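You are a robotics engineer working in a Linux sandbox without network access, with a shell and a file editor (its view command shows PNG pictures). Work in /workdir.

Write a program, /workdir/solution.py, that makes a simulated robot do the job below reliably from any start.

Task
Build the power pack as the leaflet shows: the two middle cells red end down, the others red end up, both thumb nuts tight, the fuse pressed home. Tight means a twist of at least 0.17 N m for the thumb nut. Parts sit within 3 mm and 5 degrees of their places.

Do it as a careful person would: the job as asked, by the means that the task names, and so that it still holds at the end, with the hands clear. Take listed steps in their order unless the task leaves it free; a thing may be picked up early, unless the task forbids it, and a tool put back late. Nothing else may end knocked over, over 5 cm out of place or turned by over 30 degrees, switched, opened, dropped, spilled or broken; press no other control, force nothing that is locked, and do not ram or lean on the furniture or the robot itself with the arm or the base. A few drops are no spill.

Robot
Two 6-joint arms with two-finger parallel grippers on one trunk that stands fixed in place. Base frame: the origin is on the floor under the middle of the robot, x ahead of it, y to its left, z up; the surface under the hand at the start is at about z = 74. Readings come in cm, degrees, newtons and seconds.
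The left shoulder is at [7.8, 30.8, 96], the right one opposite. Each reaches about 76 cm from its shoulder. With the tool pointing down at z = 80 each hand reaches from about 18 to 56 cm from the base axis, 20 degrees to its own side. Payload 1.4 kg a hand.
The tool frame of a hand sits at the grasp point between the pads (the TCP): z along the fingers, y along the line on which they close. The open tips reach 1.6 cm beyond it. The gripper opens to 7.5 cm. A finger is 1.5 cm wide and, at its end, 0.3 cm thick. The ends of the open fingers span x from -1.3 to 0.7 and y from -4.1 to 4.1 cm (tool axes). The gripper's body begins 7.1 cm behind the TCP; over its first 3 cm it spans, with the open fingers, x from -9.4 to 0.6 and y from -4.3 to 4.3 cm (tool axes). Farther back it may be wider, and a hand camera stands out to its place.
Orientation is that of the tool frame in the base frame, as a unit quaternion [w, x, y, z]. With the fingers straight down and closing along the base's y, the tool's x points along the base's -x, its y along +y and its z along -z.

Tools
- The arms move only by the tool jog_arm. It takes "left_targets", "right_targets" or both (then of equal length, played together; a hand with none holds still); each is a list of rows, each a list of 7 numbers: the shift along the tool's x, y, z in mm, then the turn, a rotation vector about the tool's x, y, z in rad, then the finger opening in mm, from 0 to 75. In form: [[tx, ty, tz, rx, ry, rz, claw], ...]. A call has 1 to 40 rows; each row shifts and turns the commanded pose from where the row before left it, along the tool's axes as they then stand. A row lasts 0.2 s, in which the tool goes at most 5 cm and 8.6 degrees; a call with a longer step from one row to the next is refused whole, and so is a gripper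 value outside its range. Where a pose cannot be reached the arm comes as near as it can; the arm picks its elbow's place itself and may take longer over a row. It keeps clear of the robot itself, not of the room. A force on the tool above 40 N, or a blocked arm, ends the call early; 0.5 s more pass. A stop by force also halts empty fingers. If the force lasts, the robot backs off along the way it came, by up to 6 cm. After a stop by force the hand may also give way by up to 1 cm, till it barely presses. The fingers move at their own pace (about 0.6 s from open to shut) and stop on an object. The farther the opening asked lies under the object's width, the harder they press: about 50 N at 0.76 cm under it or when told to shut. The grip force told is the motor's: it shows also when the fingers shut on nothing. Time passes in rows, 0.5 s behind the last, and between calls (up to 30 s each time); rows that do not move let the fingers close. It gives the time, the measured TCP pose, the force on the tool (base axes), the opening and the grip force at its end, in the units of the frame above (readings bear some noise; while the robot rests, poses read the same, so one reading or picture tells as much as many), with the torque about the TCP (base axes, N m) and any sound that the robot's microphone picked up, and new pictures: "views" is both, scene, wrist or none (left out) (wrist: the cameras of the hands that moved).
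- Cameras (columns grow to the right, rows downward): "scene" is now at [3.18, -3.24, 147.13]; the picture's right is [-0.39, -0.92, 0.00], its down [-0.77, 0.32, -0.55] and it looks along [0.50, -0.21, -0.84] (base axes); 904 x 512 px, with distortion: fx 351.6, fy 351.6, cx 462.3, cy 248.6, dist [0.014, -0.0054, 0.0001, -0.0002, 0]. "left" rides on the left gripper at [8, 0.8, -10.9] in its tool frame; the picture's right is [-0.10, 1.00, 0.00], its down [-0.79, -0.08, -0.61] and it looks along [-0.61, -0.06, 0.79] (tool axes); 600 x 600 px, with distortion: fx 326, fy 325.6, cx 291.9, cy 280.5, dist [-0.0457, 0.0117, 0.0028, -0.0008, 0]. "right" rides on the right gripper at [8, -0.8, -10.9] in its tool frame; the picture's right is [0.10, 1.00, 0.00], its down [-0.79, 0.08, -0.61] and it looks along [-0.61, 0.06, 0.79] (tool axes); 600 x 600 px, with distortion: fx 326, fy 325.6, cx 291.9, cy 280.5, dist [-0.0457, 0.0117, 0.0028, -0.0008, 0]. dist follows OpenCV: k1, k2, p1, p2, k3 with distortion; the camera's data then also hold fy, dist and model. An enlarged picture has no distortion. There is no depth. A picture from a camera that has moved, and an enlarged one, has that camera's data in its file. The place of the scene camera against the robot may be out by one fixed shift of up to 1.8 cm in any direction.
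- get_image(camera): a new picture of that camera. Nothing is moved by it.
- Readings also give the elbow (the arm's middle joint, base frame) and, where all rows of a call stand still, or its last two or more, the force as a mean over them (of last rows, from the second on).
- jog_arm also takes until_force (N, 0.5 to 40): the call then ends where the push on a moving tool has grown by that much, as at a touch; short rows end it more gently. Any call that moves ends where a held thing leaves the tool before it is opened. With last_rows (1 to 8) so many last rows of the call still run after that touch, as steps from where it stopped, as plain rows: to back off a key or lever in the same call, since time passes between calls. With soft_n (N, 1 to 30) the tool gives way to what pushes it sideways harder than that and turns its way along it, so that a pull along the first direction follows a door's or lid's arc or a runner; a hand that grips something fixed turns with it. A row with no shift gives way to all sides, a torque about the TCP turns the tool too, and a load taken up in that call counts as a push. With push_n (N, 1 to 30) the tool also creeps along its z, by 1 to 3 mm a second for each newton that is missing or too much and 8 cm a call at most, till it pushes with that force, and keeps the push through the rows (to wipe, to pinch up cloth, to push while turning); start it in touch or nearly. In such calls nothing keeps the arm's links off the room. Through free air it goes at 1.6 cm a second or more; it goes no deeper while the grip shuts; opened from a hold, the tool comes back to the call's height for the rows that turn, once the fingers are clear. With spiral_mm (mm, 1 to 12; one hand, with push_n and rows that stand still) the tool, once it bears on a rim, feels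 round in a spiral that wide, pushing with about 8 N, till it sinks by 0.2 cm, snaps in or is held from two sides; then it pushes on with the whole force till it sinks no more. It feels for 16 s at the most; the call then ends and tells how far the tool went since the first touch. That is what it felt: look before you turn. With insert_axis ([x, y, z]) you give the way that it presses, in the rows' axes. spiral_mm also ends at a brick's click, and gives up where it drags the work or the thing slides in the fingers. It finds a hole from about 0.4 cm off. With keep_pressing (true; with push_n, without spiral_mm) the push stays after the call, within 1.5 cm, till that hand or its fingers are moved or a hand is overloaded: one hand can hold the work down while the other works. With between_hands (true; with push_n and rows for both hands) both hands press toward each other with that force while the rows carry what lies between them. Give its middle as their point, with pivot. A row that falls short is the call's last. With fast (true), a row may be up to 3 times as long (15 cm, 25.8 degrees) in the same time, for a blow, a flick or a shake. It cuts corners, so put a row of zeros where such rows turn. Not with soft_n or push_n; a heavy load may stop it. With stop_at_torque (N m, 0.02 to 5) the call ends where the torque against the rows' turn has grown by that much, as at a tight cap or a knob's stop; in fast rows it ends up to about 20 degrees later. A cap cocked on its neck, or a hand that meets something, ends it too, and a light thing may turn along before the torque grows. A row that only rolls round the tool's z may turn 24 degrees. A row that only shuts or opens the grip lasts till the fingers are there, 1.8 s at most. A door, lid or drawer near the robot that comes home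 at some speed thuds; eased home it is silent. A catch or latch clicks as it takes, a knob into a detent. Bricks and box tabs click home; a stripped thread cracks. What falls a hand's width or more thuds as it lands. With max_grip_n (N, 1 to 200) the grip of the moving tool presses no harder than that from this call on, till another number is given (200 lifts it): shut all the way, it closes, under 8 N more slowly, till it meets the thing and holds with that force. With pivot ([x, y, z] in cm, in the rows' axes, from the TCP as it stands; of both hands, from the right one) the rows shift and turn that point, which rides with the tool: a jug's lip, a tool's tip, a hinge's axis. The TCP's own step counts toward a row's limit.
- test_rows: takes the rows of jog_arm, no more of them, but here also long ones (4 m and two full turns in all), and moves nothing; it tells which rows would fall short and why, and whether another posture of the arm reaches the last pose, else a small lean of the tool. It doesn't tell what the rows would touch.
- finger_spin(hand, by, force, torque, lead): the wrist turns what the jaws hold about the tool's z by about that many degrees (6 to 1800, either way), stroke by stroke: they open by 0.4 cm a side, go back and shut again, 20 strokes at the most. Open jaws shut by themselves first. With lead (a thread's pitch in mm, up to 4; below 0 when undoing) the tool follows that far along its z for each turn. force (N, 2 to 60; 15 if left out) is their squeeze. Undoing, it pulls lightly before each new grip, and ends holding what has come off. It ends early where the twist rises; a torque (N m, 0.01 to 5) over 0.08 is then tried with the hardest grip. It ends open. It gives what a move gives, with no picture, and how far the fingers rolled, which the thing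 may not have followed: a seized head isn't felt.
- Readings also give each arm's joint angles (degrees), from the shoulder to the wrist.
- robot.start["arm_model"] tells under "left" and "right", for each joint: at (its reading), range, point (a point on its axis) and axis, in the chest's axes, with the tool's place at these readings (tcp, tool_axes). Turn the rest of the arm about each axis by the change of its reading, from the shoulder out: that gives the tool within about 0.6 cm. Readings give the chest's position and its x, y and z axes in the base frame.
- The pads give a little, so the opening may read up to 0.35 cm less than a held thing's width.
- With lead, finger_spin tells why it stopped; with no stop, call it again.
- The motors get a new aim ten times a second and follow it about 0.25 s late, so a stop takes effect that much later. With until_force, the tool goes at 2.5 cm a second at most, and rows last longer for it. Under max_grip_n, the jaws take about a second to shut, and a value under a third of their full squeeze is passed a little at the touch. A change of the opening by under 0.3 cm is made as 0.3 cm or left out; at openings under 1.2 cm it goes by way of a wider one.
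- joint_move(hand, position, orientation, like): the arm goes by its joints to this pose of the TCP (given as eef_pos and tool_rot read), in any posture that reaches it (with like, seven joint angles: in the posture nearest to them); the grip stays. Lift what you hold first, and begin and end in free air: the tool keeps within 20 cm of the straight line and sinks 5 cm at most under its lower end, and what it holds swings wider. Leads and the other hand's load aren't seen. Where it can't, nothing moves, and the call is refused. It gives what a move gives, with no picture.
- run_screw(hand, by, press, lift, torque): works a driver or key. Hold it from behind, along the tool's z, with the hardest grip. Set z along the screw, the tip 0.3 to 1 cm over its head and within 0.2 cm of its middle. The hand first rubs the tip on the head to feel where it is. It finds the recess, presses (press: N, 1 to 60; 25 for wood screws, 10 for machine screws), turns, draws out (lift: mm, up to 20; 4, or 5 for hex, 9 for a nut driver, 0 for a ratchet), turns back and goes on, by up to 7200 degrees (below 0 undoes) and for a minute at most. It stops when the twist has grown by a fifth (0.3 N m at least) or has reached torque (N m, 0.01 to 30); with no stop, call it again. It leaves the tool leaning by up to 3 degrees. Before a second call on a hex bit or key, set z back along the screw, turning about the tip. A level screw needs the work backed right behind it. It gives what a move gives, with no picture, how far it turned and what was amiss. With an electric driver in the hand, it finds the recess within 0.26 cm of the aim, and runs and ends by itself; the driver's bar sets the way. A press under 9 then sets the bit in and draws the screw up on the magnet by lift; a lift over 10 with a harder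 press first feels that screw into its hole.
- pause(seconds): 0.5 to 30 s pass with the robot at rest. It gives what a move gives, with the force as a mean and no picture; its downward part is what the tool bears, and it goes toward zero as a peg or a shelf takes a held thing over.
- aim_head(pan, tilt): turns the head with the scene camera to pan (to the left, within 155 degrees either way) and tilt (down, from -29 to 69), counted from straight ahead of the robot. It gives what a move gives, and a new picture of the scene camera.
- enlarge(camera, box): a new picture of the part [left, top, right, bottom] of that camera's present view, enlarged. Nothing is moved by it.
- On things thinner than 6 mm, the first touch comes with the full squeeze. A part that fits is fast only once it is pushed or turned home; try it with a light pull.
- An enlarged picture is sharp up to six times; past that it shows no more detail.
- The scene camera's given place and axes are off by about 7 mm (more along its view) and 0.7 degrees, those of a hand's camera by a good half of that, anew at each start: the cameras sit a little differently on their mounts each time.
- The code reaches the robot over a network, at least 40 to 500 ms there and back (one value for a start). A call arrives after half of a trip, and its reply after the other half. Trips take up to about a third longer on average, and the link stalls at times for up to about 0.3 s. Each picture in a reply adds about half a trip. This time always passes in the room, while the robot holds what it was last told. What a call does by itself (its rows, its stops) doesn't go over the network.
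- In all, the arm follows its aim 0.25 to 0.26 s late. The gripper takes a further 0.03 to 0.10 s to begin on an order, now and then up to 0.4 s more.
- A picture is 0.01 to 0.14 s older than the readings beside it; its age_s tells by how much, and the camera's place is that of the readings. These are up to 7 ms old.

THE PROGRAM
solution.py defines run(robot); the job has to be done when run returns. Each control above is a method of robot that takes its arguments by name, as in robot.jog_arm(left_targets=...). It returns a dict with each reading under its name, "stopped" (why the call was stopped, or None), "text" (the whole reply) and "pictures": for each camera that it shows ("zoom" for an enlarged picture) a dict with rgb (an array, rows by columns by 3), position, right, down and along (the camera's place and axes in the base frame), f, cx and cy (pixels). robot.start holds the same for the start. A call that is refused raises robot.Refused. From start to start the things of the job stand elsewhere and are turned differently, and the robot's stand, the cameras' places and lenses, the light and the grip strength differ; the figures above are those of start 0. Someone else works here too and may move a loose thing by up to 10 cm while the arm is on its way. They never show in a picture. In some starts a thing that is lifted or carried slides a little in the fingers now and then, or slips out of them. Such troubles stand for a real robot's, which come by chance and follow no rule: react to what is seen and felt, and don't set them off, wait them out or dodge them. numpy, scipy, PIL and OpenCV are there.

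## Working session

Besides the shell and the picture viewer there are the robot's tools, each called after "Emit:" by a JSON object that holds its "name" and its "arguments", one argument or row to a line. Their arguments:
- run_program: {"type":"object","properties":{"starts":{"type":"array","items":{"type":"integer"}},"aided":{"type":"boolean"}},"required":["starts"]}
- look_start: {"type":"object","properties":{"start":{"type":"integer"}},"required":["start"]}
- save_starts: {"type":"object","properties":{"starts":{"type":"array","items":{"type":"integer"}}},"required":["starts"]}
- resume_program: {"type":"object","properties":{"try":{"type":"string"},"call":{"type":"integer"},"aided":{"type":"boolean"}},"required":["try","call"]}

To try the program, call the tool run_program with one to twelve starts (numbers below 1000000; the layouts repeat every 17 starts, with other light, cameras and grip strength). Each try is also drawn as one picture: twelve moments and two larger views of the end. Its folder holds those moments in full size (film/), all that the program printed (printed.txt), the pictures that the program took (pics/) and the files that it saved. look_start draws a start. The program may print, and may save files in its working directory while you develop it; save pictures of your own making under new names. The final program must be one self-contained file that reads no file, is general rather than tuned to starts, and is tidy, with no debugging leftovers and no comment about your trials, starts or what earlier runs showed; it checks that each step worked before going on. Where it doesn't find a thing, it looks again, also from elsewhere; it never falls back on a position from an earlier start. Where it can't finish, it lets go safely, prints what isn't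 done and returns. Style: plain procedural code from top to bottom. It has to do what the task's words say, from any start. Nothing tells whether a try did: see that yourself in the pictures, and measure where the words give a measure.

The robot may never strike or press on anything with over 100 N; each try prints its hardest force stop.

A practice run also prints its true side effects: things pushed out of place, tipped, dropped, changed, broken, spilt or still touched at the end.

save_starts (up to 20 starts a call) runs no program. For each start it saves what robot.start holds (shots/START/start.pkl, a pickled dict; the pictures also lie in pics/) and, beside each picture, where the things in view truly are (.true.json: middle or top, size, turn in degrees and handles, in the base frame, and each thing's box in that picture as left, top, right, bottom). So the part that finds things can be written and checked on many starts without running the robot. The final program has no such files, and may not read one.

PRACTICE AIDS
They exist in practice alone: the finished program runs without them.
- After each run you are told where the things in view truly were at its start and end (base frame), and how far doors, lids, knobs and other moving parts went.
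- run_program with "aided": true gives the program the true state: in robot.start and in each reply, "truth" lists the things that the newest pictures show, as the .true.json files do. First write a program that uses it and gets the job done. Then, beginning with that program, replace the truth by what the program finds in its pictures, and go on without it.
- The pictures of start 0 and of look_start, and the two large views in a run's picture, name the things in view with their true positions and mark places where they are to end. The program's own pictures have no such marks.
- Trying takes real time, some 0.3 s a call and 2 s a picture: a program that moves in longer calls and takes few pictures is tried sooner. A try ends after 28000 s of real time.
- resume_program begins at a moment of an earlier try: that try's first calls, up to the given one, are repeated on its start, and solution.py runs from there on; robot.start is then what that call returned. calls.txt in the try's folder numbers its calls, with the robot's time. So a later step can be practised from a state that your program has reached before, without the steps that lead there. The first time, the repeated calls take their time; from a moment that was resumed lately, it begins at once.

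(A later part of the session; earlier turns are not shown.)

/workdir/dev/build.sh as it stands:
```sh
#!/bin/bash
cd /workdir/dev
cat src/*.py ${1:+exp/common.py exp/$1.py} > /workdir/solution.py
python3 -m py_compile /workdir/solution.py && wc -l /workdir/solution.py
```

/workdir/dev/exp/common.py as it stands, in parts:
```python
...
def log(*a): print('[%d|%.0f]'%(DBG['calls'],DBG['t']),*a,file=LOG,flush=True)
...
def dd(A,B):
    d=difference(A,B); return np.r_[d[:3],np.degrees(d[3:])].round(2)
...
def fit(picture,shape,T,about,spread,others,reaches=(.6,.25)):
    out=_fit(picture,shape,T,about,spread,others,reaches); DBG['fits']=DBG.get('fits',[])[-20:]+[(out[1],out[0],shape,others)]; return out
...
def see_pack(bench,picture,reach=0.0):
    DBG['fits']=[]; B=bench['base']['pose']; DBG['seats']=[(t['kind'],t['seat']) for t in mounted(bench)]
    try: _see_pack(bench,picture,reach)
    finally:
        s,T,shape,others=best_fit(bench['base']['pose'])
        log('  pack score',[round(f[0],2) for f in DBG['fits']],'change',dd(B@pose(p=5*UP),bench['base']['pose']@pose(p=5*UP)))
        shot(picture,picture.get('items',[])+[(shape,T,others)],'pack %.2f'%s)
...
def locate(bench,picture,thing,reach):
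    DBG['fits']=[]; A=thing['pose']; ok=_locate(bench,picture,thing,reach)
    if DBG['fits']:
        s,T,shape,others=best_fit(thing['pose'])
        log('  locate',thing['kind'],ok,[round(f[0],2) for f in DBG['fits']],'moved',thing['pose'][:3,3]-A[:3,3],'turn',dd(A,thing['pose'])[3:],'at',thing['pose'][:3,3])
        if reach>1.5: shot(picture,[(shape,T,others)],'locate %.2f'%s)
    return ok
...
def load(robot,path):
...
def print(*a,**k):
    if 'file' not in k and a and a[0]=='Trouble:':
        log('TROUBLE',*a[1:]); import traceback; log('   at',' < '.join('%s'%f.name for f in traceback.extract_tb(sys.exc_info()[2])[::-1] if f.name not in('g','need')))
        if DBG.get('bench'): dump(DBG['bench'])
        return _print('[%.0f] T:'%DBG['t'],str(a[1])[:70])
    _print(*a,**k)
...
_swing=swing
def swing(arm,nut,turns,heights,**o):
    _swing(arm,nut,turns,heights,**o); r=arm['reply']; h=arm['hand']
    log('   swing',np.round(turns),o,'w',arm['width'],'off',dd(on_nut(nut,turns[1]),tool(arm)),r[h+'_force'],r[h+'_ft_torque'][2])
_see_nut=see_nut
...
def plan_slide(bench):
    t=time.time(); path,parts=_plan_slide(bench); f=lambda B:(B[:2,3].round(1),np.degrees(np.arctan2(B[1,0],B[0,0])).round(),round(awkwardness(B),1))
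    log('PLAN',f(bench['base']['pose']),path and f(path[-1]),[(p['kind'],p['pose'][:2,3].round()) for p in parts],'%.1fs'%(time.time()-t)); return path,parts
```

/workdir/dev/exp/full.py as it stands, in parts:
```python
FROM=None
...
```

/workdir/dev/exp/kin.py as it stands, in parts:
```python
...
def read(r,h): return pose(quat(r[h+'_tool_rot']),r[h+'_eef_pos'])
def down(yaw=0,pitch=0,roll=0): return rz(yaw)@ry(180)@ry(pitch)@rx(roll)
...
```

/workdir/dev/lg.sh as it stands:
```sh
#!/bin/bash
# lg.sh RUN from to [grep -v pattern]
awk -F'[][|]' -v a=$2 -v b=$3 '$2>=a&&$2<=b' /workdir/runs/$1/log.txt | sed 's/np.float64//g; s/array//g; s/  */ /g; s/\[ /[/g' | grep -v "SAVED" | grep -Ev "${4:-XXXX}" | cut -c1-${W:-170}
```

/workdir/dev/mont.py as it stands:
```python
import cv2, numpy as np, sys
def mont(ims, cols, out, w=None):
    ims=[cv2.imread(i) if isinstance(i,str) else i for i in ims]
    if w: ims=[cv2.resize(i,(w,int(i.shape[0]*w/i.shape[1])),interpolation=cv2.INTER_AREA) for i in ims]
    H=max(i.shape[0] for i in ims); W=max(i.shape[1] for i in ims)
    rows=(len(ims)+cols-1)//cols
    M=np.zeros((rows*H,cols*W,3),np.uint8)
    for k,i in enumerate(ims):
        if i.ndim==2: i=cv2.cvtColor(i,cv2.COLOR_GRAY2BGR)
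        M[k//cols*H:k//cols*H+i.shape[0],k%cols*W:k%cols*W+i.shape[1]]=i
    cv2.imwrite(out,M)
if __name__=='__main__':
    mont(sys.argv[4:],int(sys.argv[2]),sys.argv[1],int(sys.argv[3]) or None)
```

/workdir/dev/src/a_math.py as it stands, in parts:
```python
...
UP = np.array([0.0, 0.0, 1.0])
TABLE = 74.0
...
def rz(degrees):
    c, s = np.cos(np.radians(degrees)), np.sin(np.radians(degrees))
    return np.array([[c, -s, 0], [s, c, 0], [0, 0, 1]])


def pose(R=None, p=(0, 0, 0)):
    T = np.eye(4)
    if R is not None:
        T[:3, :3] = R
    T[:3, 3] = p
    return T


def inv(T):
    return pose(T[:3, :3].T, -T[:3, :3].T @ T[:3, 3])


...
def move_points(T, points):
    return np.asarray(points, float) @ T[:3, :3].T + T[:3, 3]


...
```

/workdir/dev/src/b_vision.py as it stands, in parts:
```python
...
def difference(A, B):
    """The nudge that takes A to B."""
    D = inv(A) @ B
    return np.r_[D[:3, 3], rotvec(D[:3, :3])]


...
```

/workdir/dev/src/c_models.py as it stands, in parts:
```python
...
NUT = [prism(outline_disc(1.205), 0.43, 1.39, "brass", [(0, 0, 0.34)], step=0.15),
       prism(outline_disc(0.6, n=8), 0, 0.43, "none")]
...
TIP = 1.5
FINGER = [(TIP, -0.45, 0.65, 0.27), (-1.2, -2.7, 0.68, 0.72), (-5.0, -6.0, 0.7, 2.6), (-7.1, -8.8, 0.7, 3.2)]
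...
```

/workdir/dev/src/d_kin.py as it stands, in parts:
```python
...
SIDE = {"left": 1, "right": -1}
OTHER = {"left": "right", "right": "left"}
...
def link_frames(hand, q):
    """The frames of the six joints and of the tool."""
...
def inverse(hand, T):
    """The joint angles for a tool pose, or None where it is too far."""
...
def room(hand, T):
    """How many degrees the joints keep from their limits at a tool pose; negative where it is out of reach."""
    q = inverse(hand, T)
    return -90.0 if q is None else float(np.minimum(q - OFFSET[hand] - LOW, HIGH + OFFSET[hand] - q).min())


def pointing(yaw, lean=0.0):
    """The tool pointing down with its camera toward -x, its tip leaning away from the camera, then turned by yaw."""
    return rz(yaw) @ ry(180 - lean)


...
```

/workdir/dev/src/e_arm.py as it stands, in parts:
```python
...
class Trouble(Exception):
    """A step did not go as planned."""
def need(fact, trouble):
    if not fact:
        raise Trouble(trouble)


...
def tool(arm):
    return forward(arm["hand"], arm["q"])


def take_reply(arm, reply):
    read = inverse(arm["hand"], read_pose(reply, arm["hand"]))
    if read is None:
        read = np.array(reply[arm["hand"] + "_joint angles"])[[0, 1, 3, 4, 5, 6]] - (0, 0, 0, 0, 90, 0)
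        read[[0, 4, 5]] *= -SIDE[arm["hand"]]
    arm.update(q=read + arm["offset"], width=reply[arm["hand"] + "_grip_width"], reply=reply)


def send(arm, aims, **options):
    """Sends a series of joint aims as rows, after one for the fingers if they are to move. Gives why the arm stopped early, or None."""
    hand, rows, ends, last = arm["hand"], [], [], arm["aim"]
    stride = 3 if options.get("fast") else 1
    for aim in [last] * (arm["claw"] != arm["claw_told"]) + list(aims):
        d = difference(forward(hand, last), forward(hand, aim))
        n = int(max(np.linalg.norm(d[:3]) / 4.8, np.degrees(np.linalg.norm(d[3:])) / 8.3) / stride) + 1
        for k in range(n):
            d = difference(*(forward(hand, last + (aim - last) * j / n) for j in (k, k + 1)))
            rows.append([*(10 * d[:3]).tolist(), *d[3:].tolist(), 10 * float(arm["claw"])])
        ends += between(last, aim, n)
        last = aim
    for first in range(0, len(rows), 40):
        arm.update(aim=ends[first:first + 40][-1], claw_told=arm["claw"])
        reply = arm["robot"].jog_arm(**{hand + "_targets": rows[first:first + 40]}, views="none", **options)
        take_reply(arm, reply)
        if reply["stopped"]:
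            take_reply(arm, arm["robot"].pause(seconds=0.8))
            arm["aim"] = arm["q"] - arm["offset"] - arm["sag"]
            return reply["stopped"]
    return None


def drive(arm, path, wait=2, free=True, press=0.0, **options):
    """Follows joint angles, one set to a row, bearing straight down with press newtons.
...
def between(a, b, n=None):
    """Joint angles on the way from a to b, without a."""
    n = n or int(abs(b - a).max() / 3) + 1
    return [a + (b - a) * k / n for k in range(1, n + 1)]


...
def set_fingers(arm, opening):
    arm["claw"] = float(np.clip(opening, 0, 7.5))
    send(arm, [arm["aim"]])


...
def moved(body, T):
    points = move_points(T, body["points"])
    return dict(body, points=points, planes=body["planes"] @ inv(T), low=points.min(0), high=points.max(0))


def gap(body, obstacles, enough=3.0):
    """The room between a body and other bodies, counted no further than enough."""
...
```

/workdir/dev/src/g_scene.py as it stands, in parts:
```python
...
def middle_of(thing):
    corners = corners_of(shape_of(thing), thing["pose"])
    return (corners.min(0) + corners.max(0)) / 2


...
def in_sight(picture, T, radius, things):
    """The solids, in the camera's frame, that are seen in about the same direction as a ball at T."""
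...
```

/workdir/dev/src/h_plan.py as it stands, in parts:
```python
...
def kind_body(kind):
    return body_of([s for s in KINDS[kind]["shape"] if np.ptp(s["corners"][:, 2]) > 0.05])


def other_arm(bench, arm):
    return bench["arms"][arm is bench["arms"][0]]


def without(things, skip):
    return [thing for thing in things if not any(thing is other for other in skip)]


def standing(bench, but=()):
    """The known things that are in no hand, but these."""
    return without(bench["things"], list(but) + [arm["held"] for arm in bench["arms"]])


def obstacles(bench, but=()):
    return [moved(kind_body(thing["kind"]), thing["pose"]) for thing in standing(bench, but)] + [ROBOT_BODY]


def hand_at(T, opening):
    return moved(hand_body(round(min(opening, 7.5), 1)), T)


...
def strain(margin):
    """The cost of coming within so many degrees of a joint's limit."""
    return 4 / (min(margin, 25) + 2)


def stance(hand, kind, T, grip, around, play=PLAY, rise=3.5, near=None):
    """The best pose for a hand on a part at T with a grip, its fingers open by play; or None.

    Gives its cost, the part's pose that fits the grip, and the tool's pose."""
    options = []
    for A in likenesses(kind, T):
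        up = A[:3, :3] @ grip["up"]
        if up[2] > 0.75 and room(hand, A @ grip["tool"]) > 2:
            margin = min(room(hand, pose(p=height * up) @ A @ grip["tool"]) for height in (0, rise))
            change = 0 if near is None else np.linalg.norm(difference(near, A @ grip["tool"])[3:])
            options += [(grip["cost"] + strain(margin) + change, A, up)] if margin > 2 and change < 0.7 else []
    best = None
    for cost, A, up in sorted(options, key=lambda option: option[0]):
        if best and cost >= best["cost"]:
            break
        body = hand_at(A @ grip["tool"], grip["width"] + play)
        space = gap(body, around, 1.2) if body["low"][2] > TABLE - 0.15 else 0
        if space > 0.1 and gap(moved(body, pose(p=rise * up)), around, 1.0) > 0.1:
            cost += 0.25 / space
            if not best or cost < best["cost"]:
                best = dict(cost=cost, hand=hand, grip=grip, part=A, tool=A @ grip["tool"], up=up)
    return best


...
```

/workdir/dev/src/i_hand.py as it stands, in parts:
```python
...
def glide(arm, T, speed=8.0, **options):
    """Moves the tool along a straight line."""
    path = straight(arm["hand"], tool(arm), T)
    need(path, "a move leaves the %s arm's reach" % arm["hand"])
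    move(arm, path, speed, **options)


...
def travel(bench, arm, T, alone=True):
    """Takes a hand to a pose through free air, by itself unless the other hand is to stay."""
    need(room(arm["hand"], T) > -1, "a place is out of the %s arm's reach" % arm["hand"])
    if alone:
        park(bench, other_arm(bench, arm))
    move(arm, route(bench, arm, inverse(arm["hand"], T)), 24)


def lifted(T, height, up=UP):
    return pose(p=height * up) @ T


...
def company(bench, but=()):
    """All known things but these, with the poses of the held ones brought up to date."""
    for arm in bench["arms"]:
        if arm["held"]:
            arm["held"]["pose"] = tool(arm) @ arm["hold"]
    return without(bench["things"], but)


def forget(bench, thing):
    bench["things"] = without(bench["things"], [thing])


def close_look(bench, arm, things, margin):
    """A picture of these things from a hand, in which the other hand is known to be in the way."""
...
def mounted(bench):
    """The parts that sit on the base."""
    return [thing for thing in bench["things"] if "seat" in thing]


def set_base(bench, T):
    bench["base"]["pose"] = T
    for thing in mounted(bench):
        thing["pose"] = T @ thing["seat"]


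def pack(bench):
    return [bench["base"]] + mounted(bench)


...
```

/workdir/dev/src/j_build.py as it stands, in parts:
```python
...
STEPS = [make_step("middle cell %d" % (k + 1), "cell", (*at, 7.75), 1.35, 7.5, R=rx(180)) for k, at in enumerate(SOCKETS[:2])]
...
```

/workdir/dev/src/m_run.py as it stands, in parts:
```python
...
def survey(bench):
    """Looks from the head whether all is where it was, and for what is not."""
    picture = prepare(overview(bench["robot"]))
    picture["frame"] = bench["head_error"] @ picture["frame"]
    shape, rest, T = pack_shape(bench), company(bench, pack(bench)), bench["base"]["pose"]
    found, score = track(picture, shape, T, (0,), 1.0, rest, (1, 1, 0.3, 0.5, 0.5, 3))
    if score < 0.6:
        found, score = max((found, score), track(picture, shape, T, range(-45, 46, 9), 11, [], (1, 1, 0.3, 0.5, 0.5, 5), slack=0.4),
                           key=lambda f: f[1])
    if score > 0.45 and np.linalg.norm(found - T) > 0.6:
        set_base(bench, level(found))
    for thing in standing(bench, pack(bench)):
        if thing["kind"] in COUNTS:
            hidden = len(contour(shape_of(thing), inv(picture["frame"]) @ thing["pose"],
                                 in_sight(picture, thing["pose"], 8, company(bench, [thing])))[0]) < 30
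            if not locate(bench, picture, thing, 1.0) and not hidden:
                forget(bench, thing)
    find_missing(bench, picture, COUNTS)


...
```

```bash
cd /workdir/dev; grep -h TEXT ../runs/034*/log.txt | cut -c1-170 | grep -v "robot's body\|joint 6" | head; W=170 ./lg.sh 034_start6 192 215 "hold|trim|pack score|locate (board|rest|wide|narrow|fuse|nut|frame|holder)" | head -20; cat an27.py
```

```text
[517|1290] TEXT heard: snap
[505|1225] TEXT heard: thud, thud, thud, thud
[192|473] locate cell True [0.96] moved [0.02 0.06 -0.03] turn [0.27 -0.06 0.81] at [59.02 -2.71 74.12]
[192|473] locate cell True [0.94] moved [0.19 0.42 -0.06] turn [-0.39 -0.64 -12.72] at [59.88 24.43 73.64]
[192|473] found [] missing []
[192|473] > pick_up cell left
[194|480] locate cell True [0.92] moved [-0.08 -0.2 -0.12] turn [0.06 1.27 -0.97] at [59.81 24.23 73.52]
[199|490] grasp left cell lean 20 miss [-0.14 -0.01 -0.1 -0.21 -0.27 0.08] w 1.69 q [-6. 63. 51. 48. 1. 3.]
[207|506] ENTER outer cell 3 [0 0] True [0.16 -0.02 0.62 -0.02 -0.34 0.03] [-2.0, 2.3, -0.8]
[208|508] SINK True [0.17 -0.01 -0.17 0.06 -0.42 0.04] [-3.1, 2.9, -1.4]
[211|512] SEAT cell [0.06 0.05 -0.36] tilt 2.9 [0.77, 0.9]
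[211|512] == seat_part outer cell 4
[211|512] > pick_up cell right
[214|522] locate cell True [0.88] moved [0.27 -0.16 -0.18] turn [-0.33 1.18 6.62] at [59.28 -2.87 73.94]
from lib import *
class R: pass
for f in sorted(glob.glob('/workdir/runs/01[12]_*/ov.pkl')):
    d=pickle.load(open(f,'rb')); p=prepare(d['pic'])
    seen=spot(p,"base",[],table_top(p),spread=(2,2,2,.7,.7,8),least=.6); base=dict(kind='base',pose=level(seen[0]))
    b=dict(arms=[dict(held=None,hand=h) for h in ('right','left')],base=base,things=[base],reserved=np.zeros(MAP_SIZE[::-1],np.uint8))
    chart_bench(b,dict(p,frame=base['pose']@inv(seen[0])@p['frame']))
    t=time.time(); path,parts=plan_slide(b); g=lambda B:(B[:2,3].round(1),np.degrees(np.arctan2(B[1,0],B[0,0])).round(),round(awkwardness(B),1))
    t1=time.time(); sh=shut_in(b,(path or [base['pose']])[-1])
    print(f.split('/')[-2],missing(b,COUNTS),g(base['pose']),path and g(path[-1]),[(q['kind'],q['pose'][:2,3].round()) for q in parts],'shut',[(q['kind'],q['pose'][:2,3].round()) for q in without(sh,parts)],'%.1f %.1f'%(t1-t,time.time()-t1))
    pickle.dump(b,open('/tmp/b_%s.pkl'%f.split('/')[-2],'wb'))
```

```bash
cd /workdir/dev; W=170 ./lg.sh 034_start6 168 182 "hold|trim|pack score|locate (board|rest|wide|narrow|fuse|nut|frame|holder)" | head -12; python3 an27.py | sed 's/np.float64//g; s/array//g; s/  */ /g' | cut -c1-200
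```

```text
[173|443] ENTER outer cell 2 [0 0] True [0.08 0.06 0.68 0.18 -0.07 0.04] [-3.5, 2.4, -0.7]
[174|446] SINK True [0.12 0.02 -0.25 0.01 0.08 0.03] [2.0, -2.6, 0.5]
[177|449] SEAT cell [-0.08 0.03 -0.2 ] tilt 1.7 [0.8, 0.95]
[177|449] == seat_part outer cell 3
[177|449] > pick_up cell left
[179|454] locate cell True [0.92] moved [0.17 -0.24 -0.41] turn [0.22 0.85 0.89] at [59.7 24.02 73.7 ]
011_start0 [] (([50., -3.]), (-88.0), (38.7)) (([38., -6.]), (-88.0), (0.5)) [('nut', ([40., -2.]))] shut [] 2.5 0.5
011_start1 [] (([ 50.7, -11.2]), (-14.0), (30.9)) (([ 41. , -16.5]), (-26.0), 0.0) [('wide cap', ([ 36., -17.]))] shut [] 0.9 0.8
012_start19 [] (([45.8, 0.1]), (173.0), (36.2)) (([33.5, 0. ]), (161.0), (0.6)) [('nut', ([30., 4.]))] shut [] 1.8 1.0
012_start20 [] (([44.9, -2.4]), (-5.0), (25.6)) (([36.5, -3. ]), (-30.0), (0.4)) [] shut [] 0.6 1.3
012_start21 [] (([53.3, -0.6]), (159.0), (74.5)) (([39.5, -3. ]), (114.0), (2.6)) [('nut', ([40., -6.])), ('nut', ([38., 6.]))] shut [] 4.9 1.0
012_start23 [] (([51.8, -2.1]), (-91.0), (47.9)) (([38. , -4.5]), (-91.0), (1.0)) [('cell', ([36., -8.])), ('nut', ([42., 1.])), ('nut', ([37., 1.]))] shut [] 5.2 0.6
012_start24 [] (([48.4, -0.4]), (-82.0), (31.4)) (([36.5, -3. ]), (-82.0), (0.7)) [('cell', ([39., 0.])), ('nut', ([ 35., -10.])), ('nut', ([35., -4.]))] shut [] 3.9 0.6
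012_start26 [] (([36.3, -2.2]), (-86.0), (0.4)) [] [] shut [] 0.1 1.2
```

```bash
cd /workdir/dev; W=190 ./lg.sh 034_start6 179 190 "hold|trim|pack score|locate (board|rest|wide|narrow|fuse|nut|frame|holder)" | head -12; cat layouts.py | head -30; ls /workdir/shots | tr '\n' ' '
```

```text
[179|454] locate cell True [0.92] moved [0.17 -0.24 -0.41] turn [0.22 0.85 0.89] at [59.7 24.02 73.7 ]
[183|463] grasp left cell lean 20 miss [0.57 0.04 0.55 0.37 0.88 -0.19] w 3.2 q [-6. 61. 52. 48. 6. 19.]
[183|463] TROUBLE the fingers do not get round the cell
[183|463] at grasp < grasp < pick_up < fetch < seat_part < persist
[183|463] > clear_hands
[187|472] > survey
import json,glob
def things(s):
    T={}
    out=[]
    for c in ('scene','left','right'):
        for t in json.load(open(f'/workdir/shots/{s}/pics/000_{c}.true.json'))['things']:
            k=(t['name'],tuple(t.get('centre',t.get('top',()))))
            if k not in T: T[k]=t; out.append(t)
    return out
if __name__=='__main__':
  for s in range(17):
    th=things(s)
    short={'pack base':'B','cell':'c','spacer frame':'F','wide contact cap':'W','narrow contact cap':'N','protection board':'P','thumb nut':'n','fuse':'f'}
    print(s,' '.join('%s(%.0f,%.0f%s)'%(short.get(t['name'],t['name']),*t['centre'][:2],(',%d'%t['yaw'] if t['name'] not in('cell','thumb nut') else '')+(',t%d'%t['tilt'] if t['tilt'] and t['name']!='fuse' else '')+('h' if t['name']=='cell' and t['centre'][2]>77.4 else '')) for t in th if 'plug' not in t['name']))
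0 1 10 11 12 13 14 15 16 2 3 4 5 6 7 8 9 
```

```bash
cd /workdir/dev; cat > src/k_nut.py <<'E'


# ----------------------------------------------------------------------------- screwing a nut down
# One hand turns the nut. The other presses on the base's plate, or the whole pack would turn along.

PITCH, NUT_HOME, TIGHT = 0.1, 8.65, 0.27
PLATE_CORNERS = [(x, y, 1.11) for x in (-7.0, 7.0) for y in (-3.45, 3.45)]


def on_nut(nut, turn, height=0.0):
    """The tool's pose on a nut that sits on its rod, turned clockwise by turn."""
    return nut["pose"] @ pose(pointing(-turn), (0, 0, 0.55 + TIP + height))


def longest_stroke(bench, hand, nut):
    """The turns, in steps, of the longest stroke that a hand can make round a nut."""
    around, poses = obstacles(bench, pack(bench)), {turn: on_nut(nut, turn) for turn in range(0, 360, 4)}
    rolls = sorted((inverse(hand, T)[5], turn) for turn, T in poses.items()
                   if min(room(hand, lifted(T, z)) for z in (0, 2.5)) > 6 and gap(hand_at(T, 4), around) > 1)
    rolls = np.reshape(rolls, (-1, 2))
    turns = max(np.split(rolls[:, 1], np.flatnonzero(np.diff(rolls[:, 0]) > 9) + 1), key=len)
    return turns[:1].sum() + 4 * np.arange(len(turns))


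def arm_line(hand, T):
    """Points along the middle of an arm, from its elbow to its hand."""
    joints = [F[:3, 3] for F in link_frames(hand, inverse(hand, T))[2:5]] + [move_points(T, (-4.4, 0, -9))]
    return np.concatenate([np.linspace(a, b, 6) for a, b in zip(joints, joints[1:])])


def steadying(bench, hand, nut, strokes):
    """How a hand best sets its shut fingertips on a corner of the plate while the other passes through the poses strokes.

    Gives the cost and the tool's pose, or None."""
    tip, options = [(x, y, TIP) for x in FINGER[0][1:3] for y in (-0.27, 0.27)], []
    other_line = np.concatenate([arm_line(OTHER[hand], T) for T in strokes])
    for bearing, lean, roll in itertools.product(range(0, 360, 20), (25, 40, 55), range(0, 360, 45)):
        R = pointing(bearing, lean) @ rz(roll)
        ends = tip @ R.T
        for corner in move_points(bench["base"]["pose"], PLATE_CORNERS):
            T = pose(R, corner - ends[ends[:, 2] < ends[:, 2].min() + 0.1].mean(0))
            if room(hand, T) > 8 and room(hand, T @ pose(p=-5 * UP)) > 4:
                apart = np.linalg.norm(arm_line(hand, T)[:, None] - other_line, axis=2).min()
                lever = np.linalg.norm(corner[:2] - nut["pose"][:2, 3])
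                options += [(25 / lever + strain(room(hand, T)) + lean / 100 + 3 / min(apart - 11, 9), T)] if apart > 12 else []
    swept, own, around = [hand_at(T, 4) for T in strokes], obstacles(bench), obstacles(bench, pack(bench))
    for cost, T in sorted(options, key=lambda option: option[0]):
        bodies = (hand_at(lifted(T, 0.6) @ pose(p=-back * UP), 0) for back in (0, 2, 5))
        if all(body["low"][2] > TABLE + 1.5 and gap(body, own, 0.5) > 0.35 and gap(body, around, 2) > 1.5
               and gap(body, swept) > 2.5 for body in bodies):
            return cost, T
    return None


def plan_turning(bench, nut):
    """Which hand turns a nut, from which turn to which, and where the other hand presses."""
    plans = []
    for hand in SIDE:
        turns = longest_stroke(bench, hand, nut)
        for part in (turns, turns[:30], turns[-30:]) if len(turns) > 14 else ():
            hold = steadying(bench, OTHER[hand], nut, [on_nut(nut, turn, z) for turn in part[::-5] for z in (0, 2.5)])
            if hold:
                plans.append((hold[0] + 30 / len(part), hand, part[[0, -1]], hold[1]))
                break
    need(plans, "the hands have no room to turn the nut")
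    return min(plans, key=lambda plan: plan[0])[1:]


def steady(bench, arm, T):
    """Presses the shut fingertips on the plate at tool pose T."""
    arm["claw"] = 0
    travel(bench, arm, T @ pose(p=-5 * UP))
    before = bench["base"]["pose"]
    see_pack(bench, close_look(bench, arm, [bench["base"]], 1.0))
    T = bench["base"]["pose"] @ inv(before) @ T
    glide(arm, lifted(T, 0.7), 5)
    for force in (3, 14):
        drive(arm, between(arm["q"], inverse(arm["hand"], T), 3), free=False, press=force)
    need(np.linalg.norm(tool(arm)[:3, 3] - T[:3, 3]) < 1.0, "the fingertips have missed the plate")


def swing(arm, nut, turns, heights, stride=15, **options):
    """Rolls the hand round a nut from one turn to another, through a series of heights. Tells whether it got there."""
    n = int(abs(turns[1] - turns[0]) / stride) + 3
    pace = np.minimum(1, np.minimum(np.arange(n) + 1, np.arange(n)[::-1] + 0.7) / 2.5)
    path = [inverse(arm["hand"], on_nut(nut, np.interp(s, (0, 1), turns), np.interp(s, np.linspace(0, 1, len(heights)), heights)))
            for s in np.cumsum(pace) / pace.sum()]
    need(all(q is not None for q in path), "the nut is out of the %s arm's reach" % arm["hand"])
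    stopped = drive(arm, path, fast=stride > 8, free=arm["claw"] > 0, **options)
    need(not stopped or options, "the hand on the nut was stopped: %s" % stopped)
    return not stopped


def turn_of(arm, nut, ends):
    """How far round a nut the hand stands, counted like the ends of its stroke."""
    R = (inv(on_nut(nut, ends.mean())) @ tool(arm))[:3, :3]
    return ends.mean() + np.degrees(np.arctan2(R[1, 0], R[0, 0]))


def see_nut(bench, arm, nut):
    """Measures the pack's pose and a nut's height on its rod. Gives how far it still has to go down."""
    picture = close_look(bench, arm, [bench["base"], nut], 0.7)
    see_pack(bench, picture, 1.5)
    others = in_sight(picture, nut["pose"], 2, company(bench, [nut]))
    starts = [lifted(nut["pose"], NUT_HOME + height - nut["seat"][2, 3]) for height in (0.05, 0.3, 0.55)]
    T, score = max((fit(picture, NUT, A, A, (0.05, 0.05, 0.2, 0.5, 0.5, 0.5), others, (0.2,)) for A in starts), key=lambda f: f[1])
    need(score > 0.4, "the nut is not seen on its rod")
    nut.update(seat=lifted(nut["seat"], T[2, 3] - nut["pose"][2, 3]), pose=lifted(nut["pose"], T[2, 3] - nut["pose"][2, 3]))
    return nut["seat"][2, 3] - NUT_HOME


def twist(arm):
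    return arm["reply"][arm["hand"] + "_ft_torque"][2]


def wring(arm, nut, ends):
    """Turns a nut on step by step, till it is tight or runs freely. Tells whether it is tight."""
    turn, twists = turn_of(arm, nut, ends), []
    while turn < ends[1] - 4 and len(twists) < 12 and arm["width"] > 1.9:
        last, turn = turn, min(turn + (4 if not twists or twists[-1] > 0.16 else 9), ends[1])
        swing(arm, nut, (last, turn), (0,), 7)
        twists.append(twist(arm))
        if len(twists) > 1 and not 0.06 < np.mean(twists[-2:]) < TIGHT:
            return np.mean(twists[-2:]) >= TIGHT
    return False


def screw_down(bench, arm, nut, ends):
    """Runs a nut down its rod in long strokes that end where the twist rises, and wrings it tight."""
    for _ in range(int(3600 / np.ptp(ends)) + 4):
        left = see_nut(bench, arm, nut)
        for _ in range(2):
            miss = difference(tool(arm), on_nut(nut, ends[0]))
            if np.linalg.norm(miss[:3]) > 0.27 or abs(miss[5]) > 0.1:
                swing(arm, nut, (turn_of(arm, nut, ends), ends[0]), (max(miss[2], 0.6), 0.5, 0))
        set_fingers(arm, 0)
        need(arm["width"] > 1.9, "the fingers did not shut on the nut")
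        stride = 12 if left > 0.25 else 7 if left > 0.12 else 5
        for _ in range(4):
            if swing(arm, nut, (turn_of(arm, nut, ends), ends[1]), (0,), stride, stop_at_torque=0.08) and twist(arm) < 0.13:
                break
            if wring(arm, nut, ends):
                return
        drive(arm, [arm["q"]], 0, free=False)
        arm["claw"] = 3.9
        swing(arm, nut, (turn_of(arm, nut, ends), ends[0]), (0.2, 0.5, 0.5, 0.5, 0.5, 0))
    raise Trouble("the nut does not get tight")


def tighten(bench, step):
    """Screws a step's nut down till it is tight, and looks whether it is down."""
    nut = max((thing for thing in mounted(bench) if thing["kind"] == "nut"), key=lambda t: t["seat"][0, 3] * step["seat"][0, 3])
    hand, ends, hold = plan_turning(bench, nut)
    arm = bench["arms"][hand == "left"]
    helper = other_arm(bench, arm)
    arm["claw"] = 3.9
    travel(bench, arm, on_nut(nut, ends[0], 2.5))
    try:
        steady(bench, helper, hold)
        screw_down(bench, arm, nut, ends)
    finally:
        drive(arm, [arm["q"]], 0, free=False)
        set_fingers(arm, 3.9)
        drive(helper, [helper["q"]], free=False)
        glide(helper, lifted(tool(helper), 0.6) @ pose(p=-5 * UP), 5)
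    glide(arm, lifted(tool(arm), 2.5), 7)
    need(see_nut(bench, arm, nut) < 0.2, "the nut has jammed before it is down")
E
python3 - <<'E'
p='/workdir/dev/src/k_nut.py'; s=open(p).read()
s=s.replace("travel(bench, arm, T @ pose(p=-5 * UP))","travel(bench, arm, T @ pose(p=-5 * UP), alone=False)")
open(p,'w').write(s)
p='/workdir/dev/src/e_arm.py'; s=open(p).read()
s=s.replace('''        if reply["stopped"]:
            take_reply(arm, arm["robot"].pause(seconds=0.8))
            arm["aim"] = arm["q"] - arm["offset"] - arm["sag"]
            return reply["stopped"]
''','''        stopped = reply["stopped"] or ("it fell short" if "out of reach" in reply["text"] else None)
        if stopped:
            take_reply(arm, arm["robot"].pause(seconds=0.8))
            arm["aim"] = arm["q"] - arm["offset"] - arm["sag"]
            return stopped
''')
open(p,'w').write(s)
p='/workdir/dev/src/h_plan.py'; s=open(p).read()
s=s.replace('''    best = None
    for cost, A, up in sorted(options, key=lambda option: option[0]):''','''    best, floor = None, min(TABLE, move_points(T, kind_body(kind)["points"])[:, 2].min()) - 0.15
    for cost, A, up in sorted(options, key=lambda option: option[0]):''').replace('if body["low"][2] > TABLE - 0.15 else 0','if body["low"][2] > floor else 0')
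open(p,'w').write(s)
p='/workdir/dev/src/m_run.py'; s=open(p).read()
s=s.replace('''            if not locate(bench, picture, thing, 1.0) and not hidden:
                forget(bench, thing)
''','''            seen = dict(thing)
            if not locate(without_thing(bench, thing), picture, seen, 1.0) and not hidden:
                forget(bench, thing)
            elif np.linalg.norm((middle_of(seen) - middle_of(thing))[:2]) > 0.8:
                thing.update(seen)
''').replace('without_thing(bench, thing)','dict(bench, things=company(bench, [thing]))')
open(p,'w').write(s)
E
cat mk_benches.py | head -20
```

```text
from lib import *
out={}
for f in sorted(glob.glob('/workdir/runs/01[12]_*/ov.pkl')):
    d=pickle.load(open(f,'rb')); p=prepare(d['pic']); th,table,bare=first_survey(p)
    out[f.split('/')[-2]]=(th,table,bare); print(f,len(th))
pickle.dump(out,open('benches.pkl','wb'))
```

```bash
cd /workdir/dev; cat > an32.py <<'E'
from lib import *
fs=sorted(glob.glob('/tmp/b_*.pkl')) if len(sys.argv)<2 else sorted(glob.glob(sys.argv[1]))
for f in fs:
    b=pickle.load(open(f,'rb')); b=b[0] if isinstance(b,tuple) else b
    path,parts=plan_slide(b); B=(path or [b['base']['pose']])[-1]
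    b['things']=[t for t in without(b['things'],parts) if t['kind'] in ('base','leaflet','holder','rest','fuse','nut')]
    for st in STEPS[:-1]: b['things'].append(dict(kind=st['kind'],seat=st['seat']))
    set_base(b,B); s='%s %s %d:'%(f.split('/')[-2 if len(sys.argv)>1 else -1][-12:],B[:2,3].round(),np.degrees(np.arctan2(B[1,0],B[0,0])))
    for nut in mounted(b)[-2:]:
        t=time.time()
        try:
            h,e,T=plan_turning(b,nut); tip=move_points(T,(0,0,TIP)); s+=' | %s %d lever %.0f lean %.0f q %s %.1fs'%(h[0],np.ptp(e),np.linalg.norm(tip[:2]-nut['pose'][:2,3]),np.degrees(np.arccos(-T[2,2])),inverse(OTHER[h],T).round(),time.time()-t)
        except Trouble as e: s+=' | NONE %.1fs'%(time.time()-t)
    print(s,flush=True)
E
python3 an32.py | sed 's/  */ /g'
```

```text
1_start0.pkl [38. -6.] -87: | l 224 lever 13 lean 40 q [ 8. 43. 109. 13. -38. 22.] 1.5s | r 228 lever 13 lean 40 q [-27. 40. 120. -15. 21. -63.] 0.4s
1_start1.pkl [ 41. -16.] -26: | r 116 lever 4 lean 55 q [-36. 58. 92. -1. 48. -40.] 0.7s | r 228 lever 13 lean 25 q [-69. 64. 59. 39. -19. 44.] 0.2s
_start19.pkl [34. 0.] 161: | NONE 2.6s | l 228 lever 13 lean 40 q [ 20. 49. 96. 27. -39. 12.] 1.6s
_start20.pkl [36. -3.] -29: | l 224 lever 13 lean 40 q [ 13. 42. 111. 8. -36. 29.] 1.5s | r 224 lever 13 lean 40 q [-27. 34. 132. -12. 31. -44.] 0.5s
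_start21.pkl [39. -3.] 114: | r 224 lever 13 lean 40 q [-27. 34. 137. -29. 8. -80.] 0.4s | l 224 lever 13 lean 40 q [ 13. 34. 132. -16. -28. 50.] 1.5s
_start23.pkl [38. -4.] -90: | l 224 lever 13 lean 40 q [ 11. 36. 127. -11. -29. 48.] 1.7s | r 228 lever 13 lean 40 q [-22. 46. 105. 5. 33. -39.] 0.5s
_start24.pkl [36. -3.] -82: | l 224 lever 13 lean 40 q [ 13. 42. 111. 8. -36. 29.] 1.6s | r 224 lever 13 lean 40 q [-23. 36. 129. -19. 23. -60.] 0.4s
_start26.pkl [36. -2.] -85: | l 224 lever 13 lean 40 q [ 14. 42. 113. 7. -36. 30.] 1.6s | r 228 lever 13 lean 40 q [-20. 50. 95. 27. 39. -13.] 0.4s
```

```bash
cd /workdir/dev; cat > an33.py <<'E'
from lib import *
import collections
for f in ('/tmp/b_012_start19.pkl','/tmp/b_011_start1.pkl'):
  b=pickle.load(open(f,'rb'))
  path,parts=plan_slide(b); B=(path or [b['base']['pose']])[-1]
  b['things']=[t for t in without(b['things'],parts) if t['kind'] in ('base','leaflet','holder','rest','fuse','nut')]
  for st in STEPS[:-1]: b['things'].append(dict(kind=st['kind'],seat=st['seat']))
  set_base(b,B); nut=mounted(b)[-2]; print(nut['pose'][:3,3],[(t['kind'],t['pose'][:2,3].round()) for t in standing(b,pack(b))])
  for turner in SIDE:
    hand=OTHER[turner]; turns=longest_stroke(b,turner,nut); print(turner,turns[[0,-1]] if len(turns) else None)
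    if len(turns)<15: continue
    strokes=[on_nut(nut,t,z) for t in turns[::-5] for z in (0,2.5)]
    tip=[(x, y, TIP) for x in FINGER[0][1:3] for y in (-0.27, 0.27)]; other_line = np.concatenate([arm_line(turner, T) for T in strokes]); C=collections.Counter()
    swept, own, around = [hand_at(T, 4) for T in strokes], obstacles(b), obstacles(b, pack(b))
    for bearing, lean, roll in itertools.product(range(0, 360, 20), (25, 40, 55), range(0, 360, 45)):
        R = pointing(bearing, lean) @ rz(roll); ends = tip @ R.T
        for k,corner in enumerate(move_points(B, PLATE_CORNERS)):
            T = pose(R, corner - ends[ends[:, 2] < ends[:, 2].min() + 0.1].mean(0))
            if room(hand, T) > 8 and room(hand, T @ pose(p=-5 * UP)) > 4:
                apart = np.linalg.norm(arm_line(hand, T)[:, None] - other_line, axis=2).min()
                bs=[hand_at(lifted(T, 0.6) @ pose(p=-back * UP), 0) for back in (0, 2, 5)]
                why=''.join(c for c,ok in zip('ALPRTS',(apart>12,all(x['low'][2]>TABLE+1.5 for x in bs),all(gap(x,obstacles(b)[:1]+[moved(kind_body(t['kind']),t['pose']) for t in mounted(b)],.5)>.35 for x in bs),all(gap(x,around[-1:],2)>1.5 for x in bs),all(gap(x,around[:-1],2)>1.5 for x in bs),all(gap(x,swept)>2.5 for x in bs))) if not ok)
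                C[(tuple(corner[:2].round().astype(int).tolist()),why)]+=1
    print([(k,v) for k,v in sorted(C.items()) if len(k[1])<2])
E
python3 an33.py | sed 's/array//g; s/  */ /g'
```

```text
[38.81 -1.82 83.25] [('leaflet', ([60., -4.])), ('rest', ([ 41., -18.])), ('holder', ([44., 17.])), ('fuse', ([ 24., -17.])), ('nut', ([ 30., -24.]))]
left [ 92. 172.]
[(((26, -1), 'R'), 17), (((28, 6), 'R'), 10), (((39, -6), 'S'), 6), (((39, -6), 'T'), 3)]
right [ 8. 232.]
[(((26, -1), 'R'), 10), (((28, 6), 'R'), 5), (((28, 6), 'S'), 5), (((28, 6), 'T'), 1)]
[ 35.97 -14.01 83.25] [('leaflet', ([ 63., -10.])), ('rest', ([ 52., -33.])), ('holder', ([48., 9.])), ('fuse', ([ 37., -38.])), ('nut', ([ 34., -32.])), ('nut', ([33., -5.]))]
left None
right [192. 420.]
[(((36, -10), 'S'), 5), (((49, -17), 'S'), 1)]
```

```bash
cd /workdir/dev; python3 - <<'E'
p='/workdir/dev/src/k_nut.py'; s=open(p).read()
s=s.replace("(25, 40, 55), range(0, 360, 45))","(12, 25, 40, 55), range(0, 360, 30))")
s=s.replace("obstacles(bench), obstacles(bench, pack(bench))\n","obstacles(bench), obstacles(bench, pack(bench))[:-1]\n")
s=s.replace("gap(body, swept) > 2.5","gap(body, swept) > 2")
s=s.replace('''        for part in (turns, turns[:30], turns[-30:]) if len(turns) > 14 else ():''','''        for part in (turns, turns[:36], turns[-36:], turns[:20], turns[-20:]) if len(turns) > 14 else ():''')
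s=s.replace('''                plans.append((hold[0] + 30 / len(part), hand, part[[0, -1]], hold[1]))
                break
''','''                plans.append((hold[0] + 30 / len(part), hand, part[[0, -1]], hold[1]))
            if hold and hold[0] < 4:
                break
''')
open(p,'w').write(s)
p='/workdir/dev/exp/common.py'; s=open(p).read()
s=s.replace('''def swing(arm,nut,turns,heights,**o):
    _swing(arm,nut,turns,heights,**o); r=arm['reply']; h=arm['hand']
    log('   swing',np.round(turns),o,'w',arm['width'],'off',dd(on_nut(nut,turns[1]),tool(arm)),r[h+'_force'],r[h+'_ft_torque'][2])''','''def swing(arm,nut,turns,heights,stride=15,**o):
    ok=_swing(arm,nut,turns,heights,stride,**o); r=arm['reply']; h=arm['hand']
    at=turn_of(arm,nut,np.array(turns,float))
    log('   swing',np.round(turns),stride,'at %.1f'%at,'w',arm['width'],'off',dd(on_nut(nut,at),tool(arm))[:3],r[h+'_force'],'T',r[h+'_ft_torque'][2]); return ok
_steady=steady
def steady(bench,arm,T):
    try: _steady(bench,arm,T)
    finally: log('  steady',arm['hand'],'q',arm['q'].round(),'tip',move_points(inv(bench['base']['pose'])@tool(arm),(0,0,TIP)),'aimed',move_points(inv(bench['base']['pose'])@T,(0,0,TIP)),arm['reply'][arm['hand']+'_force'])''')
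open(p,'w').write(s)
E
python3 an32.py | sed 's/  */ /g' | sed -n '2,3p'; grep "SAVED s12" ../runs/034_start*/log.txt; sed -i "1s#.*#FROM='/workdir/runs/034_start1/s12.pkl'#" exp/full.py; ./build.sh full
```

```text
1_start1.pkl [ 41. -16.] -26: | r 76 lever 14 lean 55 q [-36. 73. 56. 5. 35. -31.] 2.2s | r 228 lever 13 lean 25 q [-68. 56. 76. 25. -11. 65.] 0.5s
_start19.pkl [34. 0.] 161: | r 224 lever 13 lean 40 q [-24. 35. 131. 2. 39. -48.] 1.8s | l 228 lever 13 lean 40 q [ 19. 41. 115. 2. -34. 36.] 4.9s
../runs/034_start1/log.txt:[306|689] SAVED s12 call 306
../runs/034_start14/log.txt:[552|1350] SAVED s12 call 552
../runs/034_start2/log.txt:[278|703] SAVED s12 call 278
../runs/034_start6/log.txt:[368|841] SAVED s12 call 368
2281 /workdir/solution.py
```

Emit:
{"name": "resume_program", "arguments": {
  "try": "034_start6",
  "call": 368
}}

```text
start 6: the program ran to its end; ended at 841 s after 0 calls; force stops 0; side effects: none; picture: runs/036_start6/film.png
truly, at the start (base frame, cm): pack base middle [50.5, -1.5, 78.9], turned -90.0 degrees; cell middle [59.9, 24.2, 77.2], turned 49.0 degrees; cell middle [54.9, 16.7, 77.6], turned -90.0 degrees; cell middle [59.3, -2.8, 77.2], turned 88.0 degrees; cell middle [47.3, 24.7, 77.2], turned -94.0 degrees; cell middle [49.5, 16.7, 77.6], turned -90.0 degrees; cell middle [34.6, -8.1, 77.2], turned -60.0 degrees; spacer frame middle [37.7, 16.3, 74.4], turned -115.0 degrees; wide contact cap middle [61.3, -9.6, 74.6], turned 108.0 degrees; narrow contact cap middle [35.8, -21.8, 74.6], turned 117.0 degrees; protection board middle [51.5, -19.0, 76.2], turned -97.0 degrees; thumb nut middle [35.7, 1.8, 74.7], turned 167.0 degrees; thumb nut middle [40.4, 1.3, 74.7], turned -76.0 degrees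; fuse middle [42.7, -22.0, 74.4], turned -153.0 degrees; blue plug middle [38.1, 41.5, 74.6], turned -90.0 degrees; white plug middle [37.9, 37.0, 74.6], turned -90.0 degrees
truly, at the end (base frame, cm): pack base middle [37.7, -4.6, 78.9], turned -90.0 degrees; cell middle [39.4, -7.2, 78.5], turned -33.0 degrees; cell middle [36.0, -1.8, 78.5], turned -157.0 degrees; cell middle [36.0, -7.3, 78.5], turned 159.0 degrees; cell middle [39.4, -4.6, 78.5], turned 122.0 degrees; cell middle [36.0, -4.5, 78.5], turned 16.0 degrees; cell middle [39.4, -1.9, 78.5], turned 51.0 degrees; spacer frame middle [37.7, -4.6, 80.6], turned -90.0 degrees; wide contact cap middle [37.7, -3.2, 81.7], turned 90.0 degrees; narrow contact cap middle [37.7, -7.3, 81.7], turned -91.0 degrees; protection board middle [37.7, -4.6, 82.4], turned -90.0 degrees; thumb nut middle [37.7, 1.0, 83.9], turned 22.0 degrees; thumb nut middle [35.0, -33.0, 74.7], turned -174.0 degrees; fuse middle [42.7, -22.0, 74.4], turned -153.0 degrees; cell holder middle [52.2, 16.7, 74.8], turned -90.0 degrees; board rest middle [51.2, -21.7, 75.0], turned -97.0 degrees
):
  File "solution.py", line 2278, in run
    try: _run(Spy(robot))
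         ~~~~^^^^^^^^^^^^
  File "solution.py", line 2098, in run
    arms, bench = [make_arm(robot, hand) for hand in ("right", "left")], None
                   ~~~~~~~~^^^^^^^^^^^^^
  File "solution.py", line 512, in make_arm
    read, lens = inverse(hand, read_pose(robot.start, hand)), robot.start["pictures"][hand]
                                                              ~~~~~~~~~~~~~~~~~~~~~~~^^^^^^
KeyError: 'right'
```

```bash
cd /workdir/dev; cat >> exp/full.py <<'E'
_make_arm=make_arm
def make_arm(robot,hand): return None if FROM else _make_arm(robot,hand)
E
cat > rs.sh <<'E'
#!/bin/bash
# rs.sh RUN checkpoint : builds for resume ; rs.sh alone: builds for a whole run
cd /workdir/dev
if [ -z "$1" ]; then sed -i "1s#.*#FROM=None#" exp/full.py; else sed -i "1s#.*#FROM='/workdir/runs/$1/$2.pkl'#" exp/full.py; grep "SAVED $2 " ../runs/$1/log.txt; fi
./build.sh full
E
chmod +x rs.sh; ./rs.sh 034_start6 s12
```

```text
[368|841] SAVED s12 call 368
2283 /workdir/solution.py
```

Emit:
{"name": "resume_program", "arguments": {
  "try": "034_start6",
  "call": 368
}}

```text
start 6: the program ran to its end; ended at 1564 s after 302 calls; force stops 0; side effects: none; picture: runs/037_start6/film.png
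truly, at the start (base frame, cm): pack base middle [50.5, -1.5, 78.9], turned -90.0 degrees; cell middle [59.9, 24.2, 77.2], turned 49.0 degrees; cell middle [54.9, 16.7, 77.6], turned -90.0 degrees; cell middle [59.3, -2.8, 77.2], turned 88.0 degrees; cell middle [47.3, 24.7, 77.2], turned -94.0 degrees; cell middle [49.5, 16.7, 77.6], turned -90.0 degrees; cell middle [34.6, -8.1, 77.2], turned -60.0 degrees; spacer frame middle [37.7, 16.3, 74.4], turned -115.0 degrees; wide contact cap middle [61.3, -9.6, 74.6], turned 108.0 degrees; narrow contact cap middle [35.8, -21.8, 74.6], turned 117.0 degrees; protection board middle [51.5, -19.0, 76.2], turned -97.0 degrees; thumb nut middle [35.7, 1.8, 74.7], turned 167.0 degrees; thumb nut middle [40.4, 1.3, 74.7], turned -76.0 degrees; fuse middle [42.7, -22.0, 74.4], turned -153.0 degrees; blue plug middle [38.1, 41.5, 74.6], turned -90.0 degrees; white plug middle [37.9, 37.0, 74.6], turned -90.0 degrees
truly, at the end (base frame, cm): pack base middle [39.7, 7.8, 78.9], turned 91.0 degrees; cell middle [38.0, 10.4, 78.5], turned 149.0 degrees; cell middle [41.5, 5.1, 78.5], turned 24.0 degrees; cell middle [38.0, 7.7, 78.5], turned -56.0 degrees; cell middle [38.1, 5.0, 78.5], turned -128.0 degrees; spacer frame middle [39.7, 7.8, 80.6], turned 91.0 degrees; wide contact cap middle [39.7, 6.3, 81.7], turned -89.0 degrees; narrow contact cap middle [39.7, 10.5, 81.7], turned 91.0 degrees; protection board middle [39.7, 7.8, 82.4], turned 91.0 degrees; thumb nut middle [39.8, 2.2, 83.3], turned 177.0 degrees; thumb nut middle [35.0, -33.0, 74.7], turned -174.0 degrees; fuse middle [42.7, -22.0, 74.4], turned -153.0 degrees; blue plug middle [38.1, 41.5, 74.6], turned -90.0 degrees; white plug middle [37.9, 37.0,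 74.6], turned -90.0 degrees; purple plug middle [38.2, 32.5, 74.5], turned -90.0 degrees; pink plug middle [38.2, 28.0, 74.5], turned -90.0 degrees
[1235] T: the base is not where it was
[1285] T: the fingertips have missed the plate
[1338] T: the base is not where it was
[1389] T: the fingertips have missed the plate
[1442] T: the base is not where it was
[1493] T: the base is not where it was
[1545] T: the base is not where it was
Not done: tighten the thumb nut 1, fit the thumb nut 2, tighten the thumb nut 2, fit the fuse
```

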